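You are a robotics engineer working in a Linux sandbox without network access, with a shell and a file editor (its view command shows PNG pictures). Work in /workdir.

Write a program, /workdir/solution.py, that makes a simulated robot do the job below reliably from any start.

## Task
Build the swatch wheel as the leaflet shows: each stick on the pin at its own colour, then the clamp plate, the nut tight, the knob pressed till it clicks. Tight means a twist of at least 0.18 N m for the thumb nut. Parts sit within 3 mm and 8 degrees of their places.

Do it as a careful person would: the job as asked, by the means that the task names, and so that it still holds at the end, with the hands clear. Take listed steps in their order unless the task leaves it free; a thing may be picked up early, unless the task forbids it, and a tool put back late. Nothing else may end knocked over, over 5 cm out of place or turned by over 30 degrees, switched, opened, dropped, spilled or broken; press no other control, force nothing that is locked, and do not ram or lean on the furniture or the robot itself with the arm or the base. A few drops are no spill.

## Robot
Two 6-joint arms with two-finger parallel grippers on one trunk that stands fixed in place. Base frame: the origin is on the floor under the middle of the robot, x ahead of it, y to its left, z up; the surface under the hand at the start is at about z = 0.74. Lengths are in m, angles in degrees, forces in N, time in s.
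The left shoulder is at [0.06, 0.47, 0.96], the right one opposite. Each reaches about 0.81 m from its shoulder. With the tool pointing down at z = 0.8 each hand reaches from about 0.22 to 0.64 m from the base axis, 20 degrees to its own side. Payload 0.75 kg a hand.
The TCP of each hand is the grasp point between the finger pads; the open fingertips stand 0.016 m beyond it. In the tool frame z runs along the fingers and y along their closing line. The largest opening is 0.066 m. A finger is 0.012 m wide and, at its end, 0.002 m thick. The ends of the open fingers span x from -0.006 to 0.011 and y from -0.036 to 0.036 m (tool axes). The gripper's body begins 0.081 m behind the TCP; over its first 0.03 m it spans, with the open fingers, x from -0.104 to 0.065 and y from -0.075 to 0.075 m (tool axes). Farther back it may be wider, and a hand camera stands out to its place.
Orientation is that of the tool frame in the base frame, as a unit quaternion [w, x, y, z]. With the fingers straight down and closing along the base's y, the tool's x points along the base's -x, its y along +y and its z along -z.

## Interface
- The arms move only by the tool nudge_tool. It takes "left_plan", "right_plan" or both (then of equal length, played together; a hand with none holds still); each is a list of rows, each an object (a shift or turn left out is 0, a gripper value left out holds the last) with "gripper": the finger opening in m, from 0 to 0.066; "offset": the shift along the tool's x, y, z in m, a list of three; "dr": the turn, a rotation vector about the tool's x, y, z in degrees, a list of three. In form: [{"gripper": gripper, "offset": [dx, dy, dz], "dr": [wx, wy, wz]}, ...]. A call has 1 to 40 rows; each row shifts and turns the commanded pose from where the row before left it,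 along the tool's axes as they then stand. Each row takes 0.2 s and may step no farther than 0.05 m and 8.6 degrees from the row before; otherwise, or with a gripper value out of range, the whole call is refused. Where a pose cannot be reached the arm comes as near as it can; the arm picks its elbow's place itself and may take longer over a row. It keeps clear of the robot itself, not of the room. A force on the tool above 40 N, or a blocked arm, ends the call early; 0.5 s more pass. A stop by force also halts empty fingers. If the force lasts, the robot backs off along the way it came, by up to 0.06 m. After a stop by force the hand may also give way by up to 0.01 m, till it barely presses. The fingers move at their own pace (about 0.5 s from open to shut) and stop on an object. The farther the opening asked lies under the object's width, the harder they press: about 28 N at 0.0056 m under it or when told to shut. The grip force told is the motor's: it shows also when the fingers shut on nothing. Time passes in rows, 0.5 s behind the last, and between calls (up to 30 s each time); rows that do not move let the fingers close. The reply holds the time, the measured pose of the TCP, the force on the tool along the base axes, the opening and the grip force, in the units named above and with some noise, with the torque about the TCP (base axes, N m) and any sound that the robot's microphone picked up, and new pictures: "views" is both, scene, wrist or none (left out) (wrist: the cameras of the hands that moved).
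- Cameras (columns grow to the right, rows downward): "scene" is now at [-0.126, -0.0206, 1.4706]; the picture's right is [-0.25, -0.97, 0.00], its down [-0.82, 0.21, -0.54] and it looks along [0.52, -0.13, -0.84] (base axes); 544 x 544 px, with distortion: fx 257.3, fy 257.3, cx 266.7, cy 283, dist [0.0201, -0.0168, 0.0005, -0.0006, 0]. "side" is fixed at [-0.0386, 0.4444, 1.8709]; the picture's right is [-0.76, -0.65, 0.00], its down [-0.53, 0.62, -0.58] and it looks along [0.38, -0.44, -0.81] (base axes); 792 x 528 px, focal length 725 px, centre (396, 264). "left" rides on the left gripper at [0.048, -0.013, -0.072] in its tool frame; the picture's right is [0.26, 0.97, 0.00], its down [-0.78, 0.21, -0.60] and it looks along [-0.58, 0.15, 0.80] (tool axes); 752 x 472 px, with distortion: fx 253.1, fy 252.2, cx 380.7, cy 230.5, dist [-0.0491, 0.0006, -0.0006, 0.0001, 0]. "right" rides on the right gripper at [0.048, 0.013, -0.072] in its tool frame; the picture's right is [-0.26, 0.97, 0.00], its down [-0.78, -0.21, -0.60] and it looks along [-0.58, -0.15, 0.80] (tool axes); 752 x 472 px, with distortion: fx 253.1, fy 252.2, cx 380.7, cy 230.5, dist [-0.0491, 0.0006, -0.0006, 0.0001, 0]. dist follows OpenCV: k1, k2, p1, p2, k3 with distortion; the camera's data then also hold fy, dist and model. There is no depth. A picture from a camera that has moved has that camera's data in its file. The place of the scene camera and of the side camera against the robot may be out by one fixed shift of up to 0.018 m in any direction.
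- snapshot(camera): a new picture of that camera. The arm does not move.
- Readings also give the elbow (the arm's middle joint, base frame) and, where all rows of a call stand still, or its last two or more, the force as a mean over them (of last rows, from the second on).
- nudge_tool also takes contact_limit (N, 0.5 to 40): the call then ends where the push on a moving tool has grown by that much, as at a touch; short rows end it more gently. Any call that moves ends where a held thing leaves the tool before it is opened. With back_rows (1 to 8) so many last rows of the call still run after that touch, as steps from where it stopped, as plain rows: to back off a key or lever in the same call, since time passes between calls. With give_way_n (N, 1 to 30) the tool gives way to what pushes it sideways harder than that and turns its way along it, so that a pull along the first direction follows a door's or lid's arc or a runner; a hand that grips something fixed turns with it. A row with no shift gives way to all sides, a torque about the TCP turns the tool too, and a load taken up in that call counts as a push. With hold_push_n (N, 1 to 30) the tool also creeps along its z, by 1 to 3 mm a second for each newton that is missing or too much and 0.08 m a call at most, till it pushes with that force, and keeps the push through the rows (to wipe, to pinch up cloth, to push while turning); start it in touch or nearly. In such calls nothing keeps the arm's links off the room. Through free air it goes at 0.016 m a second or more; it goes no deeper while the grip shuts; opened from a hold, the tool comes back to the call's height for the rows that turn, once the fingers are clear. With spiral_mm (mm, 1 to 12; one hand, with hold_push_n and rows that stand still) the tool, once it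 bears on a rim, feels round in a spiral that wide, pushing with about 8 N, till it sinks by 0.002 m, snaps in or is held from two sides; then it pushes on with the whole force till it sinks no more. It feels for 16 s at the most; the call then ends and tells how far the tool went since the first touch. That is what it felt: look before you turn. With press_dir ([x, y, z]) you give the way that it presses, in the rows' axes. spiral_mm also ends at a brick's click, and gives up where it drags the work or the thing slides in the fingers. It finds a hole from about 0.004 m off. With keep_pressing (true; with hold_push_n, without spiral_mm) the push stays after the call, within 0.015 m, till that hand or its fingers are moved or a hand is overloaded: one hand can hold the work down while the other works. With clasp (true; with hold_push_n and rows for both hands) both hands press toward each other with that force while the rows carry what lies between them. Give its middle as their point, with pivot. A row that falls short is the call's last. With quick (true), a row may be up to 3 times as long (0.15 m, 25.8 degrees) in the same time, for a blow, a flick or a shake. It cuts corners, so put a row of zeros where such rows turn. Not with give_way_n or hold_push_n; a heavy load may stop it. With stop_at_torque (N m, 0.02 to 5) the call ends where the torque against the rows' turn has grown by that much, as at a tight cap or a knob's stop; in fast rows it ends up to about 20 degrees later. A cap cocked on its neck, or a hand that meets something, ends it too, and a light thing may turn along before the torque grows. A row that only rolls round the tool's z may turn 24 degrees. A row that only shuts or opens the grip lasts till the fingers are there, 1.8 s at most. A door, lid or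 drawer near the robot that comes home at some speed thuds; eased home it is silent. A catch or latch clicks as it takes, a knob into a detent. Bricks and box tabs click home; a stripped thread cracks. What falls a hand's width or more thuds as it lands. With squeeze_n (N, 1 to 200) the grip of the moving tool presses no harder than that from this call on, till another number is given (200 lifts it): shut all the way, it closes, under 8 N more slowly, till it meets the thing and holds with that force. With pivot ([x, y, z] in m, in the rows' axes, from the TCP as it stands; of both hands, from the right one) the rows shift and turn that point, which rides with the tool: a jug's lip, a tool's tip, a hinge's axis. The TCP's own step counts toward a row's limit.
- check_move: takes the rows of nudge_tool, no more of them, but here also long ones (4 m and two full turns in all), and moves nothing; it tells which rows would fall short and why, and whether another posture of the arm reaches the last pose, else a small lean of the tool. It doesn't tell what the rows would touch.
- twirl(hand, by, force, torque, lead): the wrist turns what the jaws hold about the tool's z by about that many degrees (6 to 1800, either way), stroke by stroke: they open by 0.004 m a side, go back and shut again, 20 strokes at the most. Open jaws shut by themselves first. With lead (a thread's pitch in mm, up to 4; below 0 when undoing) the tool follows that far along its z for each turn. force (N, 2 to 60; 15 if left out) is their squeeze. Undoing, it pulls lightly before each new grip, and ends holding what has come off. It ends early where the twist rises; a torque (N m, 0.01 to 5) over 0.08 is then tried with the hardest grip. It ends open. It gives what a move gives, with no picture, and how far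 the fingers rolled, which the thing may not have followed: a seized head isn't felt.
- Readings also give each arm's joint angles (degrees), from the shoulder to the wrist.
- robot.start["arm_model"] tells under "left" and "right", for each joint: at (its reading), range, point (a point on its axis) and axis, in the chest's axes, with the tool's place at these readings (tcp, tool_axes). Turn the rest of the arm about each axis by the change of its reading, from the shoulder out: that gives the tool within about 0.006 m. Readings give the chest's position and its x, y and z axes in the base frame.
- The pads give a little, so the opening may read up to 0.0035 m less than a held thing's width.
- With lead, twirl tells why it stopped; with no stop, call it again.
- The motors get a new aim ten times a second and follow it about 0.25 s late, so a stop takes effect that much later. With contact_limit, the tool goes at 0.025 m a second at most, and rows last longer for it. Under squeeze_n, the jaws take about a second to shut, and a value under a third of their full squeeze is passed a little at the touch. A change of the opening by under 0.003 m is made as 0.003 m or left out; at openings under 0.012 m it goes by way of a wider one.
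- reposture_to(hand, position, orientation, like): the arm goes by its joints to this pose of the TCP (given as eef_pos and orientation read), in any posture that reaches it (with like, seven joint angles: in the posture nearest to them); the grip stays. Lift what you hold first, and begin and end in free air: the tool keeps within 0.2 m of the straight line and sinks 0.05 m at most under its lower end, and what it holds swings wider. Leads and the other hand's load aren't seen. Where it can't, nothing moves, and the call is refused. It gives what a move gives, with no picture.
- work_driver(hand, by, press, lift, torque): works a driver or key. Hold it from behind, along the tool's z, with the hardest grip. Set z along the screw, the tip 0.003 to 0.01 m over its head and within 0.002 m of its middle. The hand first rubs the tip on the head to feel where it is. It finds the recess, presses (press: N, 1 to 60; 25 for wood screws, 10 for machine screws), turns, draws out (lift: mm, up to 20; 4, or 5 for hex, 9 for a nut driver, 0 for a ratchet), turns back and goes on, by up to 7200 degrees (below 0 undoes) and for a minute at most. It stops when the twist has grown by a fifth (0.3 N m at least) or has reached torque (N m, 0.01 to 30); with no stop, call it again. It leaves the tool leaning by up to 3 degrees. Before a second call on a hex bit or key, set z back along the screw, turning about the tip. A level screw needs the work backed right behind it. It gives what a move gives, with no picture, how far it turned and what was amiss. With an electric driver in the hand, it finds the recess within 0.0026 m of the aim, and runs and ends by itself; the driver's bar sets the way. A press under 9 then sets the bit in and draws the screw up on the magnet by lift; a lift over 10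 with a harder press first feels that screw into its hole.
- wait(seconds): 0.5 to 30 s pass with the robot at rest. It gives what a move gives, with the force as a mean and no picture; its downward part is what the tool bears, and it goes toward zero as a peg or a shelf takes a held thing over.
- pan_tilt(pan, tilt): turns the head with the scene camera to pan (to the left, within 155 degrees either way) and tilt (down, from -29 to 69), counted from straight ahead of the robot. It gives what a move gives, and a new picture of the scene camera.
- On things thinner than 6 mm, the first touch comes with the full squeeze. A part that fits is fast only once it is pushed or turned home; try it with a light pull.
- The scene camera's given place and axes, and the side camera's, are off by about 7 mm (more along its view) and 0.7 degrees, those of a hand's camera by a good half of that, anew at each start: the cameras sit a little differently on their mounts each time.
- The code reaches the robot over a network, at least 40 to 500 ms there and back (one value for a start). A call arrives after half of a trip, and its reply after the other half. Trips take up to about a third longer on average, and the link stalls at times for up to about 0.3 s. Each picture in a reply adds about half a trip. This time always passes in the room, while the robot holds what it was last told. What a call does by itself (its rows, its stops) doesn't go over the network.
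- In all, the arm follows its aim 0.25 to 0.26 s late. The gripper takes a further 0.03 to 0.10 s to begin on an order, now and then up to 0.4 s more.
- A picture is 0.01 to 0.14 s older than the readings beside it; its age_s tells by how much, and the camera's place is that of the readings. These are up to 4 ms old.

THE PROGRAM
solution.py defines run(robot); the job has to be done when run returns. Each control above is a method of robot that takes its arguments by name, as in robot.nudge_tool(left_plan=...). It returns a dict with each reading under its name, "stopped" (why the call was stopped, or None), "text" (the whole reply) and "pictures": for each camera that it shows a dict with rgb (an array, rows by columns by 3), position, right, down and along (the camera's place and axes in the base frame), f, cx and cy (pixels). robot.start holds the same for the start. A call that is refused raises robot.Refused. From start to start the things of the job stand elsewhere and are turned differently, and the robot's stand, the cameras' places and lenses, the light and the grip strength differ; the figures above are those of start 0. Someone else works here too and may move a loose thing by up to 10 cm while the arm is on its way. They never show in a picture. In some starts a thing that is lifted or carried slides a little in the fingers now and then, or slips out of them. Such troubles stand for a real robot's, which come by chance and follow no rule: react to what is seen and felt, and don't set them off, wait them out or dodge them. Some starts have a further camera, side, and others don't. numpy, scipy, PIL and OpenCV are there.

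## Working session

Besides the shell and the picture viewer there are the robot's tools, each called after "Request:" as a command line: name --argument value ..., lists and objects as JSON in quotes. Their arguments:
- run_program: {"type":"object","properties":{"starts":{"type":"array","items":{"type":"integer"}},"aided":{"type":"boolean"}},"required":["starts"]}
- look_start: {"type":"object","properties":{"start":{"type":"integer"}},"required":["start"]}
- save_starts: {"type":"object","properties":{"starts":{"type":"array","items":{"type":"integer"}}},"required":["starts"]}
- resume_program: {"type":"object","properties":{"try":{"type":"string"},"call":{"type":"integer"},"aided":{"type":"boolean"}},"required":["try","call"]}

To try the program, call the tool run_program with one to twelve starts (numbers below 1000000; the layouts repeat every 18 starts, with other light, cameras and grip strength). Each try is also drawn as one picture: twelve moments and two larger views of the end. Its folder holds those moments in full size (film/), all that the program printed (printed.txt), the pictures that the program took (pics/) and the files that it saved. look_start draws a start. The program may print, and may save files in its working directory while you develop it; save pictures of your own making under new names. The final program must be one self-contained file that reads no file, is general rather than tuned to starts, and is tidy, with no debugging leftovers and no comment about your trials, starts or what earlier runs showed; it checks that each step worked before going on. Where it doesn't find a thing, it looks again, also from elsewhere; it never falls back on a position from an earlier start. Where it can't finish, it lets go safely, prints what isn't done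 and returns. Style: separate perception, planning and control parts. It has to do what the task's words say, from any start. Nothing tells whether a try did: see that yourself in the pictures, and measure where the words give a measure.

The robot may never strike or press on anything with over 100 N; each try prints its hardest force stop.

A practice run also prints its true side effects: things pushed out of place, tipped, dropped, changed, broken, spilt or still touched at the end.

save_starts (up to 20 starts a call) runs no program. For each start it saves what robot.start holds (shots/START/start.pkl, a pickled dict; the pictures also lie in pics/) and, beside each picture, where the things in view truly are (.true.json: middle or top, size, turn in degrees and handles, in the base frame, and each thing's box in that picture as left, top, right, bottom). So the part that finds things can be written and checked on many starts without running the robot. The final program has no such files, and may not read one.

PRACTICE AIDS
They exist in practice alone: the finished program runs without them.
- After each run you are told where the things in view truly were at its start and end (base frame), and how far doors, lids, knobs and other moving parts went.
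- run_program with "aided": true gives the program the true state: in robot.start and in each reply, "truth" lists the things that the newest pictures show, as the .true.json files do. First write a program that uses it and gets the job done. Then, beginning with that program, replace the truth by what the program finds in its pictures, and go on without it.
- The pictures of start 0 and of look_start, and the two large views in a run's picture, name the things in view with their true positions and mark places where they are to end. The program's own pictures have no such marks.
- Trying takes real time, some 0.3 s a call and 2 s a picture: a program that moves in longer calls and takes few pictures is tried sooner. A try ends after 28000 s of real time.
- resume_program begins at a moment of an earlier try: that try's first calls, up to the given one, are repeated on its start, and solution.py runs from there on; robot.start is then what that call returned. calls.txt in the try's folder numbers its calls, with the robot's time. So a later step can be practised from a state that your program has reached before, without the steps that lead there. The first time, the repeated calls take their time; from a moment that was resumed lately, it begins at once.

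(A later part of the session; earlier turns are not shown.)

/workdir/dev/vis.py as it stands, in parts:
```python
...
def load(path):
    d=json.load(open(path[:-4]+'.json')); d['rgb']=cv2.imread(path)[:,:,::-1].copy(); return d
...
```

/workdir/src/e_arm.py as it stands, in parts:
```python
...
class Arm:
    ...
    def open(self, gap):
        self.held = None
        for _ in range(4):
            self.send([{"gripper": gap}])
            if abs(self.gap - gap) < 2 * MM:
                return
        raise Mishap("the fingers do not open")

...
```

```bash
cd /workdir; cat src/d_kinematics.py; cat dev/hook.py dev/lib.py dev/mk.sh dev/rs.sh dev/y1.py
```

```text
# ======================================================================================
# Planning: what an arm can reach, and how
# ======================================================================================

class Kinematics:
    """Waist, shoulder, elbow, forearm roll, wrist pitch and wrist roll of one arm."""

    JOINTS = [0, 1, 3, 4, 5, 6]
    GRIPPER_MIDDLE, GRIPPER_RADIUS = (0.014, 0, -0.115), 0.092
    BODY_EDGE = (0.151, 0.881)      # x and z of the body's upper front edge

    def __init__(self, start, side):
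        model = start["arm_model"][side]
        chest = pose(np.array(start["chest axes"]).T, start["chest position"])
        self.home = np.array(model["at"])[self.JOINTS]
        self.range = np.array(model["range"])[self.JOINTS]
        self.points = apply(chest, model["point"])[self.JOINTS]
        self.axes = unit(np.array(model["axis"])[self.JOINTS] @ chest[:3, :3].T)
        self.tool = chest @ pose(Rotation.from_matrix(np.array(model["tool_axes"]).T).as_matrix(), model["tcp"])
        self.shoulder = self.points[1]

    def _chain(self, q):
        rotations = Rotation.from_rotvec(self.axes * (q - self.home)[:, None], degrees=True).as_matrix()
        t, axes, points = np.eye(4), [], []
        for axis, point, rotation in zip(self.axes, self.points, rotations):
            axes.append(t[:3, :3] @ axis)
            points.append(apply(t, point))
            t = t @ pose(rotation, point - rotation @ point)
        t = t @ self.tool
        return t, np.hstack([np.cross(axes, t[:3, 3] - np.array(points)), axes]).T

    def forward(self, q):
        return self._chain(q)[0]

    def solve(self, target, seed):
        """The joint angles nearest to seed that give the pose, or None."""
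        q = np.array(seed, float)
        for _ in range(30):
            t, jacobian = self._chain(q)
            move, rotation = difference(target, t)
            error = np.r_[move, np.radians(rotation)]
            if np.abs(error).max() < 1e-6:
                return q
            step = np.degrees(np.linalg.solve(jacobian.T @ jacobian + 1e-6 * np.eye(6), jacobian.T @ error))
            q += step * min(1.0, 25.0 / np.abs(step).max())
        return None

    def posture(self, target):
        """The elbow-up posture for a pose, or None."""
        waist = self.bearing(target[:3, 3] - 0.2 * target[:3, 2]) - self.bearing(self.points[5])
        seed = np.array([self.home[0] + waist * np.sign(self.axes[0, 2]), 35.0, 75.0, 0.0, 70.0, 0.0])
        seed[5] = rotvec(inverse(self.forward(seed)) @ target)[2] * np.sign(self.axes[5] @ self.tool[:3, 2])
        q = self.solve(target, seed)
        if q is not None:
            q[5] = wrap(q[5])
        return q

    def bearing(self, point):
        return heading(point - self.shoulder)

    def room(self, target):
        """How far the posture for a pose stays inside the joints' useful ranges; the wrist's roll needs least.

        Two millimetres between the gripper and the robot's own body count as a degree.
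        """
        q = self.posture(target)
        if q is None:
            return -90.0
        low = np.maximum(self.range[:, 0], [-175, -30, 27, -75, 16, -175])
        high = np.minimum(self.range[:, 1], [175, 70, 135, 75, 126, 175])
        clearance = norm(np.maximum(apply(target, self.GRIPPER_MIDDLE)[::2] - self.BODY_EDGE, 0)) - self.GRIPPER_RADIUS
        return float(min((np.minimum(q - low, high - q) * [1, 1, 1, 1, 1, 4]).min(), clearance / (2 * MM)))


def fingers_down(position, yaw):
    """A tool pose with its x axis, the camera's side, toward yaw."""
    return flat(position, yaw) @ turn(x=180)


def leaning(t, toward, lean):
    """The pose tipped about its origin, so that the fingertips swing toward a heading."""
    return displaced(t, 0, polar(lean, toward - 90))


TRAVEL_HEIGHT = TABLE + 0.135
HOVER = 0.04
AMPLE = 7.0             # with so many degrees of room in its joints, an arm needs no better posture
BENCH = 0.31            # at this x the wheel is clear of the robot and the boards, and both hands reach it upright
SHORT_WAY = 0.011       # the wheel is not drawn by less than this
STICK_GRIP = 23 * MM    # from a stick's hole to where it is held
STROKE = 300            # how far the wrist turns the nut with one grip
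# Where a hole is tried, one place after another, about where its peg is thought to be.
SEEKING = polar(np.array([0, 0, 0, 0.9, 0.9, 0.9, 0.9, 0.9, 0.9, 1.7, 1.7, 1.7, 1.7]) * MM, 137.5 * np.arange(13))
PAD = shift(-4 * MM, 0, -16 * MM)       # from the middle of the fingertips' ends to the TCP
NUT_HOLD = shift(z=0.016) @ turn(x=180)     # the nut in the tool frame, while it is turned


def headroom(arm, t):
    """The room that the joints have at a pose and above it."""
    return -1.0 if t is None else min(arm.room(t), arm.room(raised(t, HOVER)))


def first_good(candidates, room, enough=AMPLE):
    """The first candidate with enough room; else the one with clearly the most, or None if none has any."""
    best, most = None, 0.0
    for candidate in candidates:
        value = room(candidate)
        if value >= enough:
            return candidate
        if value > most:
            best, most = candidate, value + 0.5
    return best


def roomiest(arm, candidates, enough=AMPLE):
    return first_good(candidates, lambda t: headroom(arm, t), enough)


def overhead(arm, t):
    """The pose lifted to the travel height, and drawn in as far as that needs."""
    lifted = raised(t, max(TRAVEL_HEIGHT - t[2, 3], 0))
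    inward = polar(-1, arm.kin.bearing(t[:3, 3]))
    drawn = [displaced(lifted, inward * distance) for distance in (0, 0.015, 0.03, 0.05)]
    return max(drawn, key=lambda t: min(round(arm.room(t) / 3), 5))


def parking(arm):
    return fingers_down([0.35, 0.46 * arm.sign, TRAVEL_HEIGHT + 0.02], 180)


def viewpoint(arm, spot, distance, swivel=0.0):
    """A tool pose from which the camera sees a spot clear of the fingers."""
    bearing = arm.kin.bearing(spot)
    sight = arm.mount[:3, 3] + distance * unit(np.array([-0.2, 0.05 * arm.sign, 1.0]))
    poses = (leaning(fingers_down(spot, bearing + 180 + swivel), bearing, lean) @ shift(*-sight)
             for lean in (0, 8, 16, 24, 32, 40, -10, -20))
    return roomiest(arm, (raised(t, max(TRAVEL_HEIGHT - t[2, 3], 0)) for t in poses), 5)


def search_spots(near):
    """Places all over the table's reachable part, the nearest first."""
    spots = [np.array([x, y, BOARD]) for x in (0.26, 0.38, 0.5, 0.61) for y in np.arange(-0.5, 0.51, 0.2)]
    return sorted(spots, key=lambda spot: norm(spot - near))


def supply_spots(part):
    """Where the search for a part begins: the sticks are laid out in front of the round parts."""
    return [np.array([0.485 if isinstance(part, Stick) else 0.6, y, BOARD + 4 * MM]) for y in (-0.24, -0.4, 0.18, 0.34)]


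def stick_grip(stick, lean=0.0, twist=0.0):
    """Across the shaft, with the camera over the hole and the fingertips a little under the underside."""
    tips = stick @ shift(STICK_GRIP, 0, (5 * np.sin(np.radians(abs(lean))) - 4) * MM)
    return tips @ turn(z=twist) @ turn(y=180 + lean) @ PAD


def round_grip(part, place, toward, lean, swivel=0.0):
    """From above with the part's axis through the TCP, the fingertips swung toward a heading."""
    middle = place + UP * (part.grip_floor + 7 * MM)
    depth = 16 * MM - (4.5 * MM - 9 * MM * np.sin(np.radians(lean))) / np.cos(np.radians(lean))
    return leaning(fingers_down(middle, toward + 180 + swivel), toward, lean) @ shift(z=-depth)


def grips_for(arm, part, t):
    """The ways in which an arm can take a part that lies at a pose, the handiest first."""
    if isinstance(part, Stick):
        stick = flat(t[:3, 3], heading(t[:3, 0])) if tilt_of(t) < 6 else t
        grips = [roomiest(arm, (stick_grip(stick, lean, twist) for twist in (0, 3, -3, 6, -6, 8, -8)))
                 for lean in (0, 3, -3, 6, -6, 9, -9, 12, 15, 18, 21, 24)]
    else:
        bearing = arm.kin.bearing(t[:3, 3])
        grips = [roomiest(arm, (round_grip(part, t[:3, 3], bearing, lean) for lean in range(0, 40, 3)))]
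    rooms = [headroom(arm, grip) for grip in grips]
    return [grip for grip, room in zip(grips, rooms) if room > 0 and room >= min(4, max(rooms))]


def grip_for(arm, part, t, wheel):
    """The handiest grip that also leaves room to thread the part onto the wheel; None if it cannot be taken."""
    grips = grips_for(arm, part, t)
    best = first_good(grips, lambda grip: room_to_thread(arm, wheel, part, expected_hold(part, grip, t)))
    return grips[0] if grips and best is None else best


def expected_hold(part, grip, t):
    """A part's pose in the tool frame once the closing fingers have lined it up."""
    hold = inverse(grip) @ t
    if isinstance(part, Stick):
        along = hold[:3, 0]
        hold = pose(rot([0, np.degrees(np.arctan2(-along[2], along[0])), 0]), hold[:3, 3])
    hold[1, 3] = 0.0
    return hold


def drag_goal(wheel, place):
    """From between the boards the wheel is first drawn nearly straight back; a turn allows for the arm's give."""
    (move, (_, _, yaw)), back = difference(place, wheel), wheel[0, 3] - place[0, 3]
    aside = np.clip(move[1], -back / 4, back / 4) if back > 0.06 else move[1]
    return displaced(wheel, [-back, aside, 0], UP * (yaw + np.clip(yaw, -3, 3)) * (back < 0.15))


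def post_grip(arm, wheel, height, goal):
    """Across the post so that a finger pushes it toward the goal, as nearly as the reach allows."""
    middle = wheel[:3, 3] + UP * height
    bearing = arm.kin.bearing(middle)
    aside = (heading(goal[:3, 3] - middle) - bearing) % 180 - 90
    ways = [(bearing + share * aside, lean) for share in (1, 0.75, 0.5, 0) for lean in range(0, 45, 4)]
    return roomiest(arm, (leaning(fingers_down(middle, toward + 180), toward, lean) @ shift(-3.5 * MM)
                          for toward, lean in ways + [(bearing, lean) for lean in (48, 52, 56)]), 5)


def rim_grip(arm, wheel):
    """Straight down across the rim, between the places of two sticks."""
    middles = apply(wheel, polar((RIM_INNER + RIM_OUTER) / 2, np.arange(18, 360, 36), -5.5 * MM))
    return roomiest(arm, (fingers_down(middle, heading(middle - wheel[:3, 3]) + 90 * arm.sign) @ PAD
                          for middle in sorted(middles, key=lambda middle: norm(middle - arm.kin.shoulder))))


def wheel_grip(arm, wheel, goal, fitted):
    """The grip for moving the wheel to a goal, and the width there. The post would slip in a mere turn."""
    if norm((goal - wheel)[:2, 3]) < SHORT_WAY:
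        return rim_grip(arm, wheel), RIM_OUTER - RIM_INNER
    if Nut.name in fitted:
        return post_grip(arm, wheel, NUT_SEAT + 0.017, goal), Nut.width
    if Plate.name in fitted:
        return post_grip(arm, wheel, 0.031, goal), Plate.width
    return post_grip(arm, wheel, 0.027, goal), 2 * POST_RADIUS


def drag_route(arm, wheel, goal):
    """The tool poses that take the gripped wheel toward a goal, as far as they can be reached."""
    (move, rotation), grip, route = difference(goal, wheel), inverse(wheel) @ arm.pose, []
    for share in np.linspace(0, 1, int(max(norm(move) / 0.012, norm(rotation) / 4)) + 2)[1:]:
        t = displaced(wheel, share * move * [1, 1, 0], share * rotation) @ grip
        if arm.room(t) < 2 and len(route) > 2:
            break
        route.append(t)
    return route


def upright_holds(arm, place, hold):
    """Tool poses that hold a part upright at a place, the handiest first."""
    yaw = arm.kin.bearing(place) + 180 - heading(inverse(hold)[:3, 0])
    return [flat(place, yaw + swivel) @ inverse(hold) for swivel in (0, 25, -25, 50, -50, 80, -80, 110, -110)]


def threading_pose(arm, wheel, part, hold):
    """The tool pose that holds a part on the tip of its pin or post, or None."""
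    if isinstance(part, Stick):
        return roomiest(arm, [wheel @ seat(part.name) @ shift(z=PIN_HEIGHT) @ inverse(hold)])
    return roomiest(arm, upright_holds(arm, wheel[:3, 3] + UP * POST_HEIGHT, hold))


def room_to_thread(arm, wheel, part, hold):
    return headroom(arm, threading_pose(arm, wheel, part, hold))


def turning_grip(arm, wheel, height):
    """Straight down about the nut at a height, with the wrist wound back for a stroke."""
    return flat(wheel[:3, 3] + UP * height, arm.kin.bearing(wheel[:3, 3]) + 180 + STROKE / 2) @ inverse(NUT_HOLD)


def pressing_pose(arm, wheel):
    """With the shut fingertips on the knob's top."""
    top = wheel[:3, 3] + UP * (KNOB_SEAT + KNOB_HEIGHT)
    return fingers_down(top, arm.kin.bearing(top) + 180) @ PAD


def room_for(tasks, wheel):
    """The least room that the arms have for threading; a task is an arm, a part, and the holds to choose from."""
    least = AMPLE
    for arm, part, holds in tasks:
        most = -1.0
        for hold in holds:
            most = max(most, room_to_thread(arm, wheel, part, hold))
            if most >= least:
                break
        least = min(least, most)
        if least <= 0:
            break
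    return least


def bench_place(tasks, wheel):
    """A pose for the wheel, other than the one it has, that suits the tasks; None if there is none."""
    ways = sorted(product((0, 20), (0, 12, -12, 28, -28, 55, -55), (0, 8, -8, 16, -16, 24, -24)),
                  key=lambda way: np.abs(way).sum())
    places = [flat([BENCH + x * MM, y * MM, wheel[2, 3]], heading(wheel[:3, 0]) + yaw) for x, y, yaw in ways]
    places = [place for place, (_, _, yaw) in zip(places, ways) if yaw or norm((place - wheel)[:2, 3]) > SHORT_WAY]
    return first_good(places, lambda place: room_for(tasks, place))


# ---- development hooks
import pickle,time
np.set_printoptions(precision=4, suppress=True, linewidth=200)
FIRST=globals().get('FIRST',0); START={}
LOG=[]; TRUTH={}; JOB=[]; DEPTH=[0]
_call=Arm.call
def _logged(self,name,**kw):
    r=_call(self,name,**kw)
    keep={k:v for k,v in r.items() if k!='pictures'}
    for t in r.get('truth',[]): TRUTH[t['name']]=t
    j=JOB[0] if JOB else None
    LOG.append(dict(n=FIRST+len(LOG)+1,S=None if LOG else START,name=name,side=self.side,kw=kw,r=keep,pose=self.pose,reading=self.reading,mount=self.mount,gain=self.gain,gap=self.gap,skew=self.skew.copy(),q=self.q,hold=self.hold,held=self.held and self.held.name,
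        wheel=j and j.wheel,fitted=j and list(j.fitted),state=j and pickle.dumps(_state(j))))
    if name!='snapshot':
        qa=self.kin.solve(self.aim,self.q); h=self.side
        extra=[l for l in r['text'].split('\n') if not l.startswith(('clock','left_','right_','chest','head pan','left joints','right joints','truth'))]
        print('  [%d %.0f] %s %s'%(FIRST+len(LOG),r['clock'],h[0],name[:6] if name!='nudge_tool' else len(kw.get(h+'_plan',[]))),np.round(self.pose[:3,3]*1e3,1),'e',None if qa is None or name=='reposture_to' else np.round(qa-self.q,1),'q',np.round(self.q).astype(int),'F',r[h+'_force'],'g %.1f %.0f tw %.2f'%(self.gap*1e3,self.squeeze,self.twist),*extra)
    else: print('  [%d] picture'%(FIRST+len(LOG)))
    return r
Arm.call=_logged
def _state(j):
    return dict(arms=[{k:(v.name if k=='held' and v else v) for k,v in vars(a).items() if k not in('robot','kin')} for a in j.arms],working=j.working and j.working.side,seen=j.wheel_known,
        wheel=j.wheel,fitted=j.fitted,lying={p.name:t for p,t in j.lying.items()},hints={p.name:t for p,t in j.hints.items()})
def restore(j,blob):
    s=pickle.loads(blob); P={p.name:p for p in PARTS}; A={a.side:a for a in j.arms}
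    for a,d in zip(j.arms,s['arms']): vars(a).update(d); a.held=P.get(a.held)
    j.working=A.get(s['working']); j.wheel_known=s['seen']; j.wheel=s['wheel']; j.fitted=s['fitted']; j.lying={P[n]:t for n,t in s['lying'].items()}; j.hints={P[n]:t for n,t in s['hints'].items()}
def resumed(robot):
    import base64,zlib
    blob,S=pickle.loads(zlib.decompress(base64.b64decode(BLOB))); START.update(S)
    j=Job.__new__(Job); j.robot=robot; j.arms=[Arm.__new__(Arm) for _ in range(2)]
    for a,s in zip(j.arms,('left','right')): a.robot=robot; a.side=s; a.kin=Kinematics(S,s)
    j.tight=j.clicked=False
    for a in j.arms: a.heard_click=False
    restore(j,blob); JOB[:]=[j]; return j
def truth(arm,*names):
    r=arm.call('snapshot',camera=arm.side)
    for t in r.get('truth',[]):
        if any(n in t['name'] for n in names): print('      TRUE',t['name'],t['centre'],'yaw',t['yaw'],'tilt',t['tilt'],t.get('foot_top_z'))
def show(t): return '%s tilt(%.1f %.1f) yaw %.1f'%(np.round(t[:3,3]*1e3,1),*np.degrees(t[:2,2]),heading(t[:3,0]))
def showfit(f): return None if f is None else '%s s%.2f n%d'%(show(f.pose),f.support,f.count)
def _fmt(x):
    if isinstance(x,Fit): return showfit(x)
    if isinstance(x,tuple): return ' '.join(_fmt(y) for y in x)
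    if isinstance(x,np.ndarray): return show(x) if x.shape==(4,4) else str(np.round(x*1e3,1))
    return getattr(x,'name',getattr(x,'side',None)) or (str(x) if isinstance(x,(bool,np.bool_,str,float,type(None))) else '')
def _trace(owner,name,entry=False):
    f=owner[name] if isinstance(owner,dict) else getattr(owner,name,None)
    if f is None: return
    def g(*a,**k):
        tag=' '.join(filter(None,[name]+[_fmt(x) for x in a if not isinstance(x,(float,)) and not(isinstance(x,np.ndarray) and x.ndim==2)]))
        if entry: print('#',tag)
        r=f(*a,**k)
        if not entry and (r is not None or name!='find'): print('   ',tag,'->',_fmt(r))
        return r
    if isinstance(owner,dict): owner[name]=g
    else: setattr(owner,name,g)
for n in('find_wheel','held_pose','stick_at_seat'): _trace(globals(),n)
for c in(Stick,RoundPart): _trace(c,'find')
for n in('offset',): _trace(Job,n)
_trace(globals(),'height_on_post')
for n in('align_arms','fit_stick','move_wheel','locate_wheel','take','thread_pin','thread_post','press_with_fingertips','inspect_sticks','recover','set_down','put_on_post','tighten_nut','fit_knob','press_knob','reach_for_nut','run_nut_down','draw_nut_tight','start_knob'): _trace(Job,n,True)
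_al=Arm.align
def _align(self,*a): _al(self,*a); print('    aligned',self.side,np.round(self.offset*1e3,1),np.round(self.skew,1))
Arm.align=_align
_init=Job.__init__
def _jinit(self,robot): _init(self,robot); JOB[:]=[self]; START.update({k:robot.start[k] for k in('arm_model','chest axes','chest position')})
Job.__init__=_jinit
_run=run
def run(robot):
    try: _run(robot)
    finally:
        pickle.dump(LOG,open('log.pkl','wb')); print('cpu %.0f'%time.process_time()); print(' \n'*700)
import glob,json,pickle,time,sys,os
for _f in sorted(glob.glob('/workdir/src/[a-d]*.py')): exec(compile(open(_f).read(),_f,'exec'))
np.set_printoptions(precision=4, suppress=True, linewidth=170)
def load(path):
    d=json.load(open(path[:-4]+'.json')); d['rgb']=cv2.imread(path)[:,:,::-1].copy(); return d
def shot(i): return pickle.load(open(f'/workdir/shots/{i}/start.pkl','rb'))
def tool_of(r,h): return quaternion_pose(r[h+'_eef_pos'],r[h+'_orientation'])
def draw(view,items,box=None,sc=3):
    im=np.clip(view.rgb,0,255).astype(np.uint8); im=cv2.resize(im,None,fx=sc,fy=sc,interpolation=cv2.INTER_CUBIC)
    for pts,col in items:
        for u in view.project(np.asarray(pts)): 
            if abs(u).max()<5000: cv2.circle(im,tuple(int(round(v*16)) for v in (u+0.5)*sc-0.5),int(10*sc**.5),col,-1,cv2.LINE_AA,4)
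    if box is not None: im=im[max(0,box[1]*sc):box[3]*sc,max(0,box[0]*sc):box[2]*sc]
    return im
def save(name,ims,cols=1):
    H=max(i.shape[0] for i in ims);W=max(i.shape[1] for i in ims)
    ims=[cv2.copyMakeBorder(np.clip(i,0,255).astype(np.uint8),0,H-i.shape[0],0,W-i.shape[1],0) for i in ims]
    while len(ims)%cols: ims.append(np.zeros_like(ims[0]))
    cv2.imwrite(name,np.vstack([np.hstack(ims[i:i+cols]) for i in range(0,len(ims),cols)])[:,:,::-1])
def show(t): return '%s tilt(%.1f %.1f) yaw %.1f'%(np.round(t[:3,3]*1e3,1),*np.degrees(t[:2,2]),heading(t[:3,0]))
def views(run):
    """picture file number -> (view with finger screens, log entry)"""
    L=[e for e in pickle.load(open(run+'/log.pkl','rb')) if e['name']=='snapshot']
    F=[f for f in sorted(glob.glob(run+'/pics/*.png'),key=lambda f:int(os.path.basename(f).split('_')[0])) if not os.path.basename(f).startswith('000')]
    class D(dict):
        def __missing__(s,k):
            f,e=s.src[k]; v=View(load(f),e['pose']@e['mount'],e['gain']).behind(*(apply(e['pose'],x) for x in finger_solids(e['gap']))); v.e=e; s[k]=v; return v
    F=F[-len(L):]
    d=D(); d.src={int(os.path.basename(f).split('_')[0]):(f,e) for f,e in zip(F,L)}; return d
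#!/bin/bash
# mk.sh [experiment]: development build with hooks
cd /workdir; cat src/[a-e]*.py $(ls src/[f-z]*.py 2>/dev/null) $1 dev/hook.py > solution.py; python3 -c "import ast;ast.parse(open('solution.py').read())"
#!/bin/bash
# rs.sh RUN n exp.py : development build that resumes with the state logged at call n
cd /workdir; python3 - $1 $2 > /tmp/blob.py <<'P'
import pickle,sys,base64,re,zlib
run,n=sys.argv[1],int(sys.argv[2])
L=pickle.load(open(f'runs/{run}/log.pkl','rb')); e=[e for e in L if e['n']==n][0]
S=pickle.load(open('shots/0/start.pkl','rb')); S={k:S[k] for k in('arm_model','chest axes','chest position')}
S=[e for e in L if e.get('S')][0]['S'] if any(e.get('S') for e in L) else {k:v for k,v in pickle.load(open('shots/%d/start.pkl'%(int(re.search(r'start(\d+)',run)[1])%18),'rb')).items() if k in S}
print('\nBLOB=%r\nFIRST=%d\n'%(base64.b64encode(zlib.compress(pickle.dumps((e['state'],S)))),n))
P
cat src/*.py /tmp/blob.py $3 dev/hook.py > solution.py; python3 -c "import ast;ast.parse(open('solution.py').read())"
exec(open('/workdir/dev/lib.py').read())
V=views('runs/030_start97'); ims=[]
st=Stick('yellow')
for k in V.src:
    v=V[k]; f=find_wheel(v,v.e['wheel'],['red','orange'],1,True); w=f.pose
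    place=w@seat('yellow')
    fit=max((st.refit(v,place@turn(z=y),(MM,MM,MM/2,1,.5,3)) for y in(0,-3.5,3.5)),key=lambda f:f.merit)
    def med(x0,x1):
        p=apply(fit.pose,[(x,y,4*MM) for x in np.linspace(x0,x1,8) for y in(-2.5*MM,0,2.5*MM)]); return np.median(v.colours(p),0)
    n,s=med(NAIL_START+5*MM,NAIL_TIP-9*MM),med(20*MM,NAIL_START-4*MM)
    print(k,fit.count,round(fit.merit,1),round(fit.support,2),nail_colour(v,fit.pose),n,s,v.e['gain'],np.round(norm(hue_and_light(np.array(list(COLOURS.values())))-hue_and_light(n/s*215)),2))
    c=v.project(apply(w,[(0,0,0)]))[0].astype(int)
    ims.append(draw(v,[(apply(fit.pose,st.outline(apply(inverse(fit.pose),v.eye))[0]),(255,0,0))],(c[0]-160,c[1]-120,c[0]+160,c[1]+150),2))
save('v/y1.png',ims,2)
```

```bash
cd /workdir; ls shots | tr '\n' ' '; ls shots/200/pics; ls runs | tail -20; python3 - <<'P'
import json
d=json.load(open('shots/200/pics/000_right.true.json'))
for t in d['things']: print(t)
P
```

```text
0 1 10 11 12 13 14 15 16 17 2 200 201 202 203 204 205 206 207 208 209 210 211 212 213 214 215 216 217 218 3 4 5 6 7 8 9 97 000_left.json
000_left.png
000_left.true.json
000_right.json
000_right.png
000_right.true.json
000_scene.json
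000_scene.png
000_scene.true.json
000_side.json
000_side.png
000_side.true.json
028_start73
028_start74
028_start75
028_start76
028_start77
029_start101
029_start119
029_start83
029_start90
029_start91
029_start92
029_start93
029_start94
029_start95
029_start96
029_start97
029_start98
030_start97
031_start96
032_start96
{'name': 'swatch wheel base', 'centre': [0.567, 0.048, 0.784], 'size': [0.158, 0.158, 0.089], 'yaw': -90.0, 'tilt': 0, 'foot_top_z': [0.74, 0.829]}
{'name': 'swatch stick', 'centre': [0.521, -0.208, 0.759], 'size': [0.091, 0.018, 0.006], 'yaw': 176.0, 'tilt': 0, 'foot_top_z': [0.756, 0.762], 'box': [362, 219, 380, 263]}
{'name': 'swatch stick', 'centre': [0.513, 0.371, 0.759], 'size': [0.091, 0.018, 0.006], 'yaw': -168.0, 'tilt': 0, 'foot_top_z': [0.756, 0.762], 'box': [726, 129, 753, 186]}
{'name': 'swatch stick', 'centre': [0.526, -0.138, 0.759], 'size': [0.091, 0.018, 0.006], 'yaw': 176.0, 'tilt': 0, 'foot_top_z': [0.756, 0.762], 'box': [405, 211, 419, 258]}
{'name': 'swatch stick', 'centre': [0.528, 0.303, 0.759], 'size': [0.091, 0.018, 0.006], 'yaw': -168.0, 'tilt': 0, 'foot_top_z': [0.756, 0.762], 'box': [686, 149, 706, 194]}
{'name': 'swatch stick', 'centre': [0.517, -0.278, 0.759], 'size': [0.091, 0.018, 0.006], 'yaw': 176.0, 'tilt': 0, 'foot_top_z': [0.756, 0.762], 'box': [321, 226, 342, 269]}
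{'name': 'swatch stick', 'centre': [0.506, 0.405, 0.759], 'size': [0.091, 0.018, 0.006], 'yaw': -168.0, 'tilt': 0, 'foot_top_z': [0.756, 0.762], 'box': [746, 118, 774, 178]}
{'name': 'swatch stick', 'centre': [0.523, -0.173, 0.759], 'size': [0.091, 0.018, 0.006], 'yaw': 176.0, 'tilt': 0, 'foot_top_z': [0.756, 0.762], 'box': [383, 215, 399, 260]}
{'name': 'swatch stick', 'centre': [0.535, 0.268, 0.759], 'size': [0.091, 0.018, 0.006], 'yaw': -168.0, 'tilt': 0, 'foot_top_z': [0.756, 0.762], 'box': [664, 158, 681, 199]}
{'name': 'swatch stick', 'centre': [0.519, -0.243, 0.759], 'size': [0.091, 0.018, 0.006], 'yaw': 176.0, 'tilt': 0, 'foot_top_z': [0.756, 0.762], 'box': [341, 222, 360, 266]}
{'name': 'swatch stick', 'centre': [0.52, 0.337, 0.759], 'size': [0.091, 0.018, 0.006], 'yaw': -168.0, 'tilt': 0, 'foot_top_z': [0.756, 0.762], 'box': [707, 138, 729, 189]}
{'name': 'clamp plate', 'centre': [0.619, 0.384, 0.756], 'size': [0.08, 0.08, 0.02], 'yaw': 109.0, 'tilt': 0, 'foot_top_z': [0.746, 0.765]}
{'name': 'thumb nut', 'centre': [0.622, -0.131, 0.752], 'size': [0.029, 0.029, 0.012], 'yaw': -138.0, 'tilt': 0, 'foot_top_z': [0.746, 0.758], 'box': [418, 266, 433, 282]}
{'name': 'gem knob', 'centre': [0.598, -0.282, 0.758], 'size': [0.024, 0.024, 0.024], 'yaw': -59.0, 'tilt': 0, 'foot_top_z': [0.746, 0.77], 'box': [339, 275, 352, 288]}
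{'name': 'right swatch board', 'centre': [0.571, -0.211, 0.748], 'size': [0.19, 0.21, 0.016], 'yaw': -94.0, 'tilt': 0, 'foot_top_z': [0.74, 0.756], 'box': [311, 201, 433, 302]}
{'name': 'left swatch board', 'centre': [0.569, 0.347, 0.748], 'size': [0.19, 0.21, 0.016], 'yaw': -78.0, 'tilt': 0, 'foot_top_z': [0.74, 0.756], 'box': [640, 94, 778, 204]}
```

```bash
cd /workdir; export OMP_NUM_THREADS=1; python3 dev/y1.py; cat dev/y3.py; python3 dev/y3.py 028 029
```

```text
174 57 29.8 0.89 None [150.4665 157.2014  73.3509] [150.2989 157.1966 159.5712] [0.5908 0.6179 0.6269] [0.82 0.53 0.38 0.62 1.07 1.21 0.95 0.65 0.37 0.53]
177 49 25.8 0.86 None [150.6142 157.415   79.7268] [150.3871 157.1845 159.6869] [0.5908 0.6179 0.6269] [0.81 0.55 0.42 0.6  1.04 1.17 0.91 0.62 0.34 0.49]
179 61 31.3 0.95 None [150.4238 157.3311  92.2755] [150.4033 157.1145 159.5957] [0.5908 0.6179 0.6269] [0.81 0.61 0.5  0.56 0.98 1.1  0.84 0.57 0.31 0.43]
181 26 11.9 0.79 None [25.4412 15.7559  8.649 ] [150.0017 156.3808 159.2198] [0.5908 0.6179 0.6269] [0.71 0.7  0.71 0.63 0.95 0.96 0.64 0.45 0.16 0.21]
import re,glob,sys,numpy as np,collections
C="red orange yellow green teal blue purple pink brown black".split()
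def vec(s): return np.array([float(x) for x in re.search(r'-> \[([^\]]*)\]',s)[1].split()])
S=[]
for f in sorted(sum([glob.glob(f'runs/{p}_*/printed.txt') for p in sys.argv[1:]],[])):
    cur=None; first=None; taking=False
    for l in open(f):
        if l.startswith('# fit_stick'): col=l.split()[2]
        if l.startswith('# take'): taking=True
        if l.startswith('# thread_pin'): cur=dict(run=f.split('/')[1],col=col,tries=[],first=first,holds=[]); S.append(cur)
        elif l.startswith('#'): cur=None
        if 'held_pose' in l and 'None' not in l:
            h=np.r_[vec(l),float(re.search(r'tilt\((\S+)',l)[1])]
            if taking: first=h; taking=False
            if cur is not None: cur['holds'].append(h)
        if 'find_wheel' in l and 'None' not in l: yaw=float(re.search(r'yaw (\S+)',l)[1])
        if cur is not None and 'offset' in l:
            o=vec(l); a=np.radians(yaw-36*C.index(col)); cur['tries'].append([o[0]*np.cos(a)+o[1]*np.sin(a),-o[0]*np.sin(a)+o[1]*np.cos(a),o[2]])
print(sorted(collections.Counter(len(s['tries'])-1 for s in S).items()))
ok=np.array([s['tries'][-1] for s in S if len(s['tries'])>1 and s['tries'][-1][2]<-3.2]); print('on pin: mean',ok.mean(0).round(2),'sd',ok.std(0).round(2))
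bad=np.array([t for s in S for t in s['tries'][1:-1] if s['run']!='029_start90']); print('missed: mean',bad.mean(0).round(2),'sd',bad.std(0).round(2))
F=np.array([s['first'] for s in S if s['first'] is not None]); print('first hold z pct',np.percentile(F[:,2],[0,1,5,25,50,75,95,100]).round(1))
for s in S:
    if len(s['tries'])>4 and s['run']!='029_start90': print(s['run'],s['col'],'first',s['first'][[0,2,3]],'then',s['holds'][0][[0,2,3]],'end',s['holds'][-1][[0,2,3]],' '.join('(%.1f %.1f %.1f)'%tuple(t) for t in s['tries'][1:]))
[(0, 5), (1, 201), (2, 14), (3, 4), (5, 4), (6, 2), (7, 1), (9, 7)]
on pin: mean [ 0.22 -0.01 -5.64] sd [0.48 0.45 0.93]
missed: mean [ 0.27 -0.22 -1.25] sd [1.83 1.21 1.45]
first hold z pct [ 4.1  4.1  6.2  9.1 10.3 11.2 12.4 22.1]
028_start28 blue first [25.6 12.3  0.4] then [24.1 13.6  1.2] end [ 23.5   8.4 -13. ] (-2.1 0.8 -1.0) (-1.4 1.1 -1.4) (-2.8 0.6 -1.8) (-0.5 -1.0 -2.2) (1.1 1.5 -3.4)
028_start28 purple first [27.9  6.3 -6.4] then [28.   5.5 -7.3] end [ 25.2  -1.4 -23.6] (-0.3 0.2 -3.1) (0.6 1.0 0.6) (2.6 -2.8 2.1) (4.3 -2.0 1.6) (0.5 1.1 -4.3)
028_start70 yellow first [28.1  5.4 -9.1] then [28.2  5.4 -9.1] end [ 23.9  -5.4 -34.3] (1.1 -0.2 -0.1) (0.2 0.1 -0.7) (0.8 0.2 0.7) (3.7 -0.0 0.8) (-0.6 0.8 -5.2)
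028_start72 purple first [28.4  9.8 -0. ] then [28.4  9.3 -0.3] end [ 26.2   1.3 -18.4] (1.1 0.7 -0.4) (4.2 0.7 0.2) (1.2 0.4 -1.3) (4.7 1.3 0.1) (2.3 1.4 0.1) (2.1 -0.4 -0.8) (0.6 0.5 -4.6)
028_start72 black first [28.4  6.4 -6.8] then [28.6  4.9 -8.4] end [ 25.6  -4.6 -29.7] (3.4 -1.4 2.8) (4.3 -2.7 2.8) (0.2 -1.7 -1.0) (-1.1 0.3 -0.2) (2.5 -3.4 -0.1) (1.7 -1.0 -3.5)
028_start75 pink first [29.7  8.  -0.5] then [28.9 10.8  1.6] end [ 25.4   0.4 -22.9] (0.3 -0.4 -2.7) (-1.1 0.0 -1.7) (-1.3 -0.5 -1.8) (0.0 0.1 -2.3) (-1.7 0.2 -5.3)
029_start83 red first [25.2 12.1 -0.9] then [25.4 12.3 -0.7] end [ 24.4   8.9 -10.2] (0.3 0.6 -1.8) (-0.5 2.5 -0.8) (-0.7 2.5 -0.9) (0.7 0.5 -2.1) (-1.3 1.7 -1.3) (1.3 -0.4 -5.9)
029_start96 green first [27.3 10.5  0.2] then [26.3 11.9  0.7] end [ 23.8   4.3 -19.1] (-0.4 -1.4 -1.5) (-0.6 -1.4 -1.7) (-0.3 -1.6 -1.9) (0.1 -1.5 -1.7) (-0.4 -0.6 -2.2) (0.8 -2.0 -2.3) (0.0 -1.3 -2.1) (-0.4 -0.7 -2.9) (0.4 -0.1 -3.1)
```

```bash
cd /workdir; cat dev/x96.py; grep -v '^ *$' runs/032_start96/printed.txt | cut -c1-190 | head -90
```

```text
def run(robot):
    j=resumed(robot); arm=j.working; part=arm.held
    tip=seat('green')@shift(z=PIN_HEIGHT)
    j.offset(arm,tip)
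    hole,goal=arm.hold[:3,3],j.over(arm,tip,0)
    for k in range(5):
        arm.nudge(-UP*2*MM); j.offset(arm,tip,True)
  [260] picture
    held_pose green True -> [22.6  1.4  6.2] tilt(-8.1 -0.0) yaw -179.3
    find_wheel True -> None
  [261 444] l 3 [348.1  23.2 803.2] e [-0.  -3.  -0.8 -0.   0.2 -0.1] q [ 61  47  68 -12  67  91] F [-0.1, -0.1, -5.3] g 8.4 33 tw -0.04
  [262] picture
    held_pose green False -> [22.1  1.3  5.9] tilt(-10.0 -0.2) yaw -179.6
    find_wheel False -> None
  [263 448] l 3 [348.3  21.6 831.4] e [-0.1 -3.1 -0.2  0.2  0.1 -0.3] q [ 61  45  67 -11  71  90] F [-1.1, 0.7, -5.7] g 8.4 33 tw -0.01
  [264] picture
    held_pose green False -> [22.4  1.   6. ] tilt(-9.8 -0.2) yaw -179.8
    find_wheel False -> [302.4  -2.5 785.2] tilt(0.0 0.0) yaw 136.1 s0.95 n124
cpu 4
```

```bash
cd /workdir; grep -n "set_down" runs/02[0-9]_*/printed.txt | head; f=runs/029_start96/printed.txt; n=$(grep -n "# set_down" $f | head -1 | cut -d: -f1); sed -n "$n,+40p" $f | cut -c1-170
```

```text
runs/026_start47/printed.txt:969:# set_down left
runs/026_start47/printed.txt:977:# set_down left
runs/026_start47/printed.txt:983:# set_down left
runs/027_start67/printed.txt:747:# set_down right
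runs/029_start90/printed.txt:984:# set_down left
runs/029_start96/printed.txt:497:# set_down left
# set_down left
  [305 526] l repost [392.9 275.1 879.8] e None q [ 37   9 118 -20  45  63] F [7.0, -6.4, -1.9] g 8.4 33 tw 0.04
  [306 529] l 10 [392.5 274.9 775. ] e [-0.1 -0.1  0.1  0.1 -0.3 -0.1] q [ 37  25 121 -31  29  77] F [0.1, -1.6, 4.6] g 8.4 33 tw -0.02
  [307 531] l 6 [392.1 275.2 765. ] e [-0.2  1.  -0.1 -0.6 -1.2  0.6] q [ 37  26 121 -33  27  79] F [-7.8, 2.1, 20.8] g 8.8 33 tw 0.00
  [308 533] l 3 [393.5 274.6 764.5] e [-0.2  1.6 -0.  -0.8 -1.6  0.9] q [ 37  26 121 -34  27  80] F [-14.8, 6.0, 30.9] g 8.8 33 tw -0.07
  [309 534] l 1 [395.4 268.2 765.2] e [-0.5  1.6  0.2 -0.8 -0.5  0.7] q [ 38  26 121 -34  26  80] F [-8.4, 1.9, 22.1] g 25.5 0 tw -0.02
  [310 536] l 5 [398.  267.3 809.6] e [ 0.1 -2.1 -0.4 -0.4 -0.   0.5] q [ 37  20 120 -27  32  72] F [0.8, -1.0, -6.0] g 25.5 0 tw -0.01
  [311 537] l 4 [398.4 265.  879.5] e [-0.1 -2.  -0.5 -0.  -0.  -0. ] q [ 38  10 117 -20  43  64] F [1.9, -1.6, -5.4] g 25.5 0 tw -0.02
  [312 539] l repost [352.  459.1 900. ] e None q [  4  -3 127  -5  57   4] F [8.6, -0.5, -2.9] g 25.5 0 tw -0.00
Not done: the green stick is not fitted; the teal stick is not fitted; the blue stick is not fitted; the purple stick is not fitted; the pink stick is not fitted; the bro
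cpu 63
 
 
 
 
 
 
 
 
 
 
 
 
 
 
 
 
 
 
 
 
 
 
 
 
 
 
 
 
 
 
```

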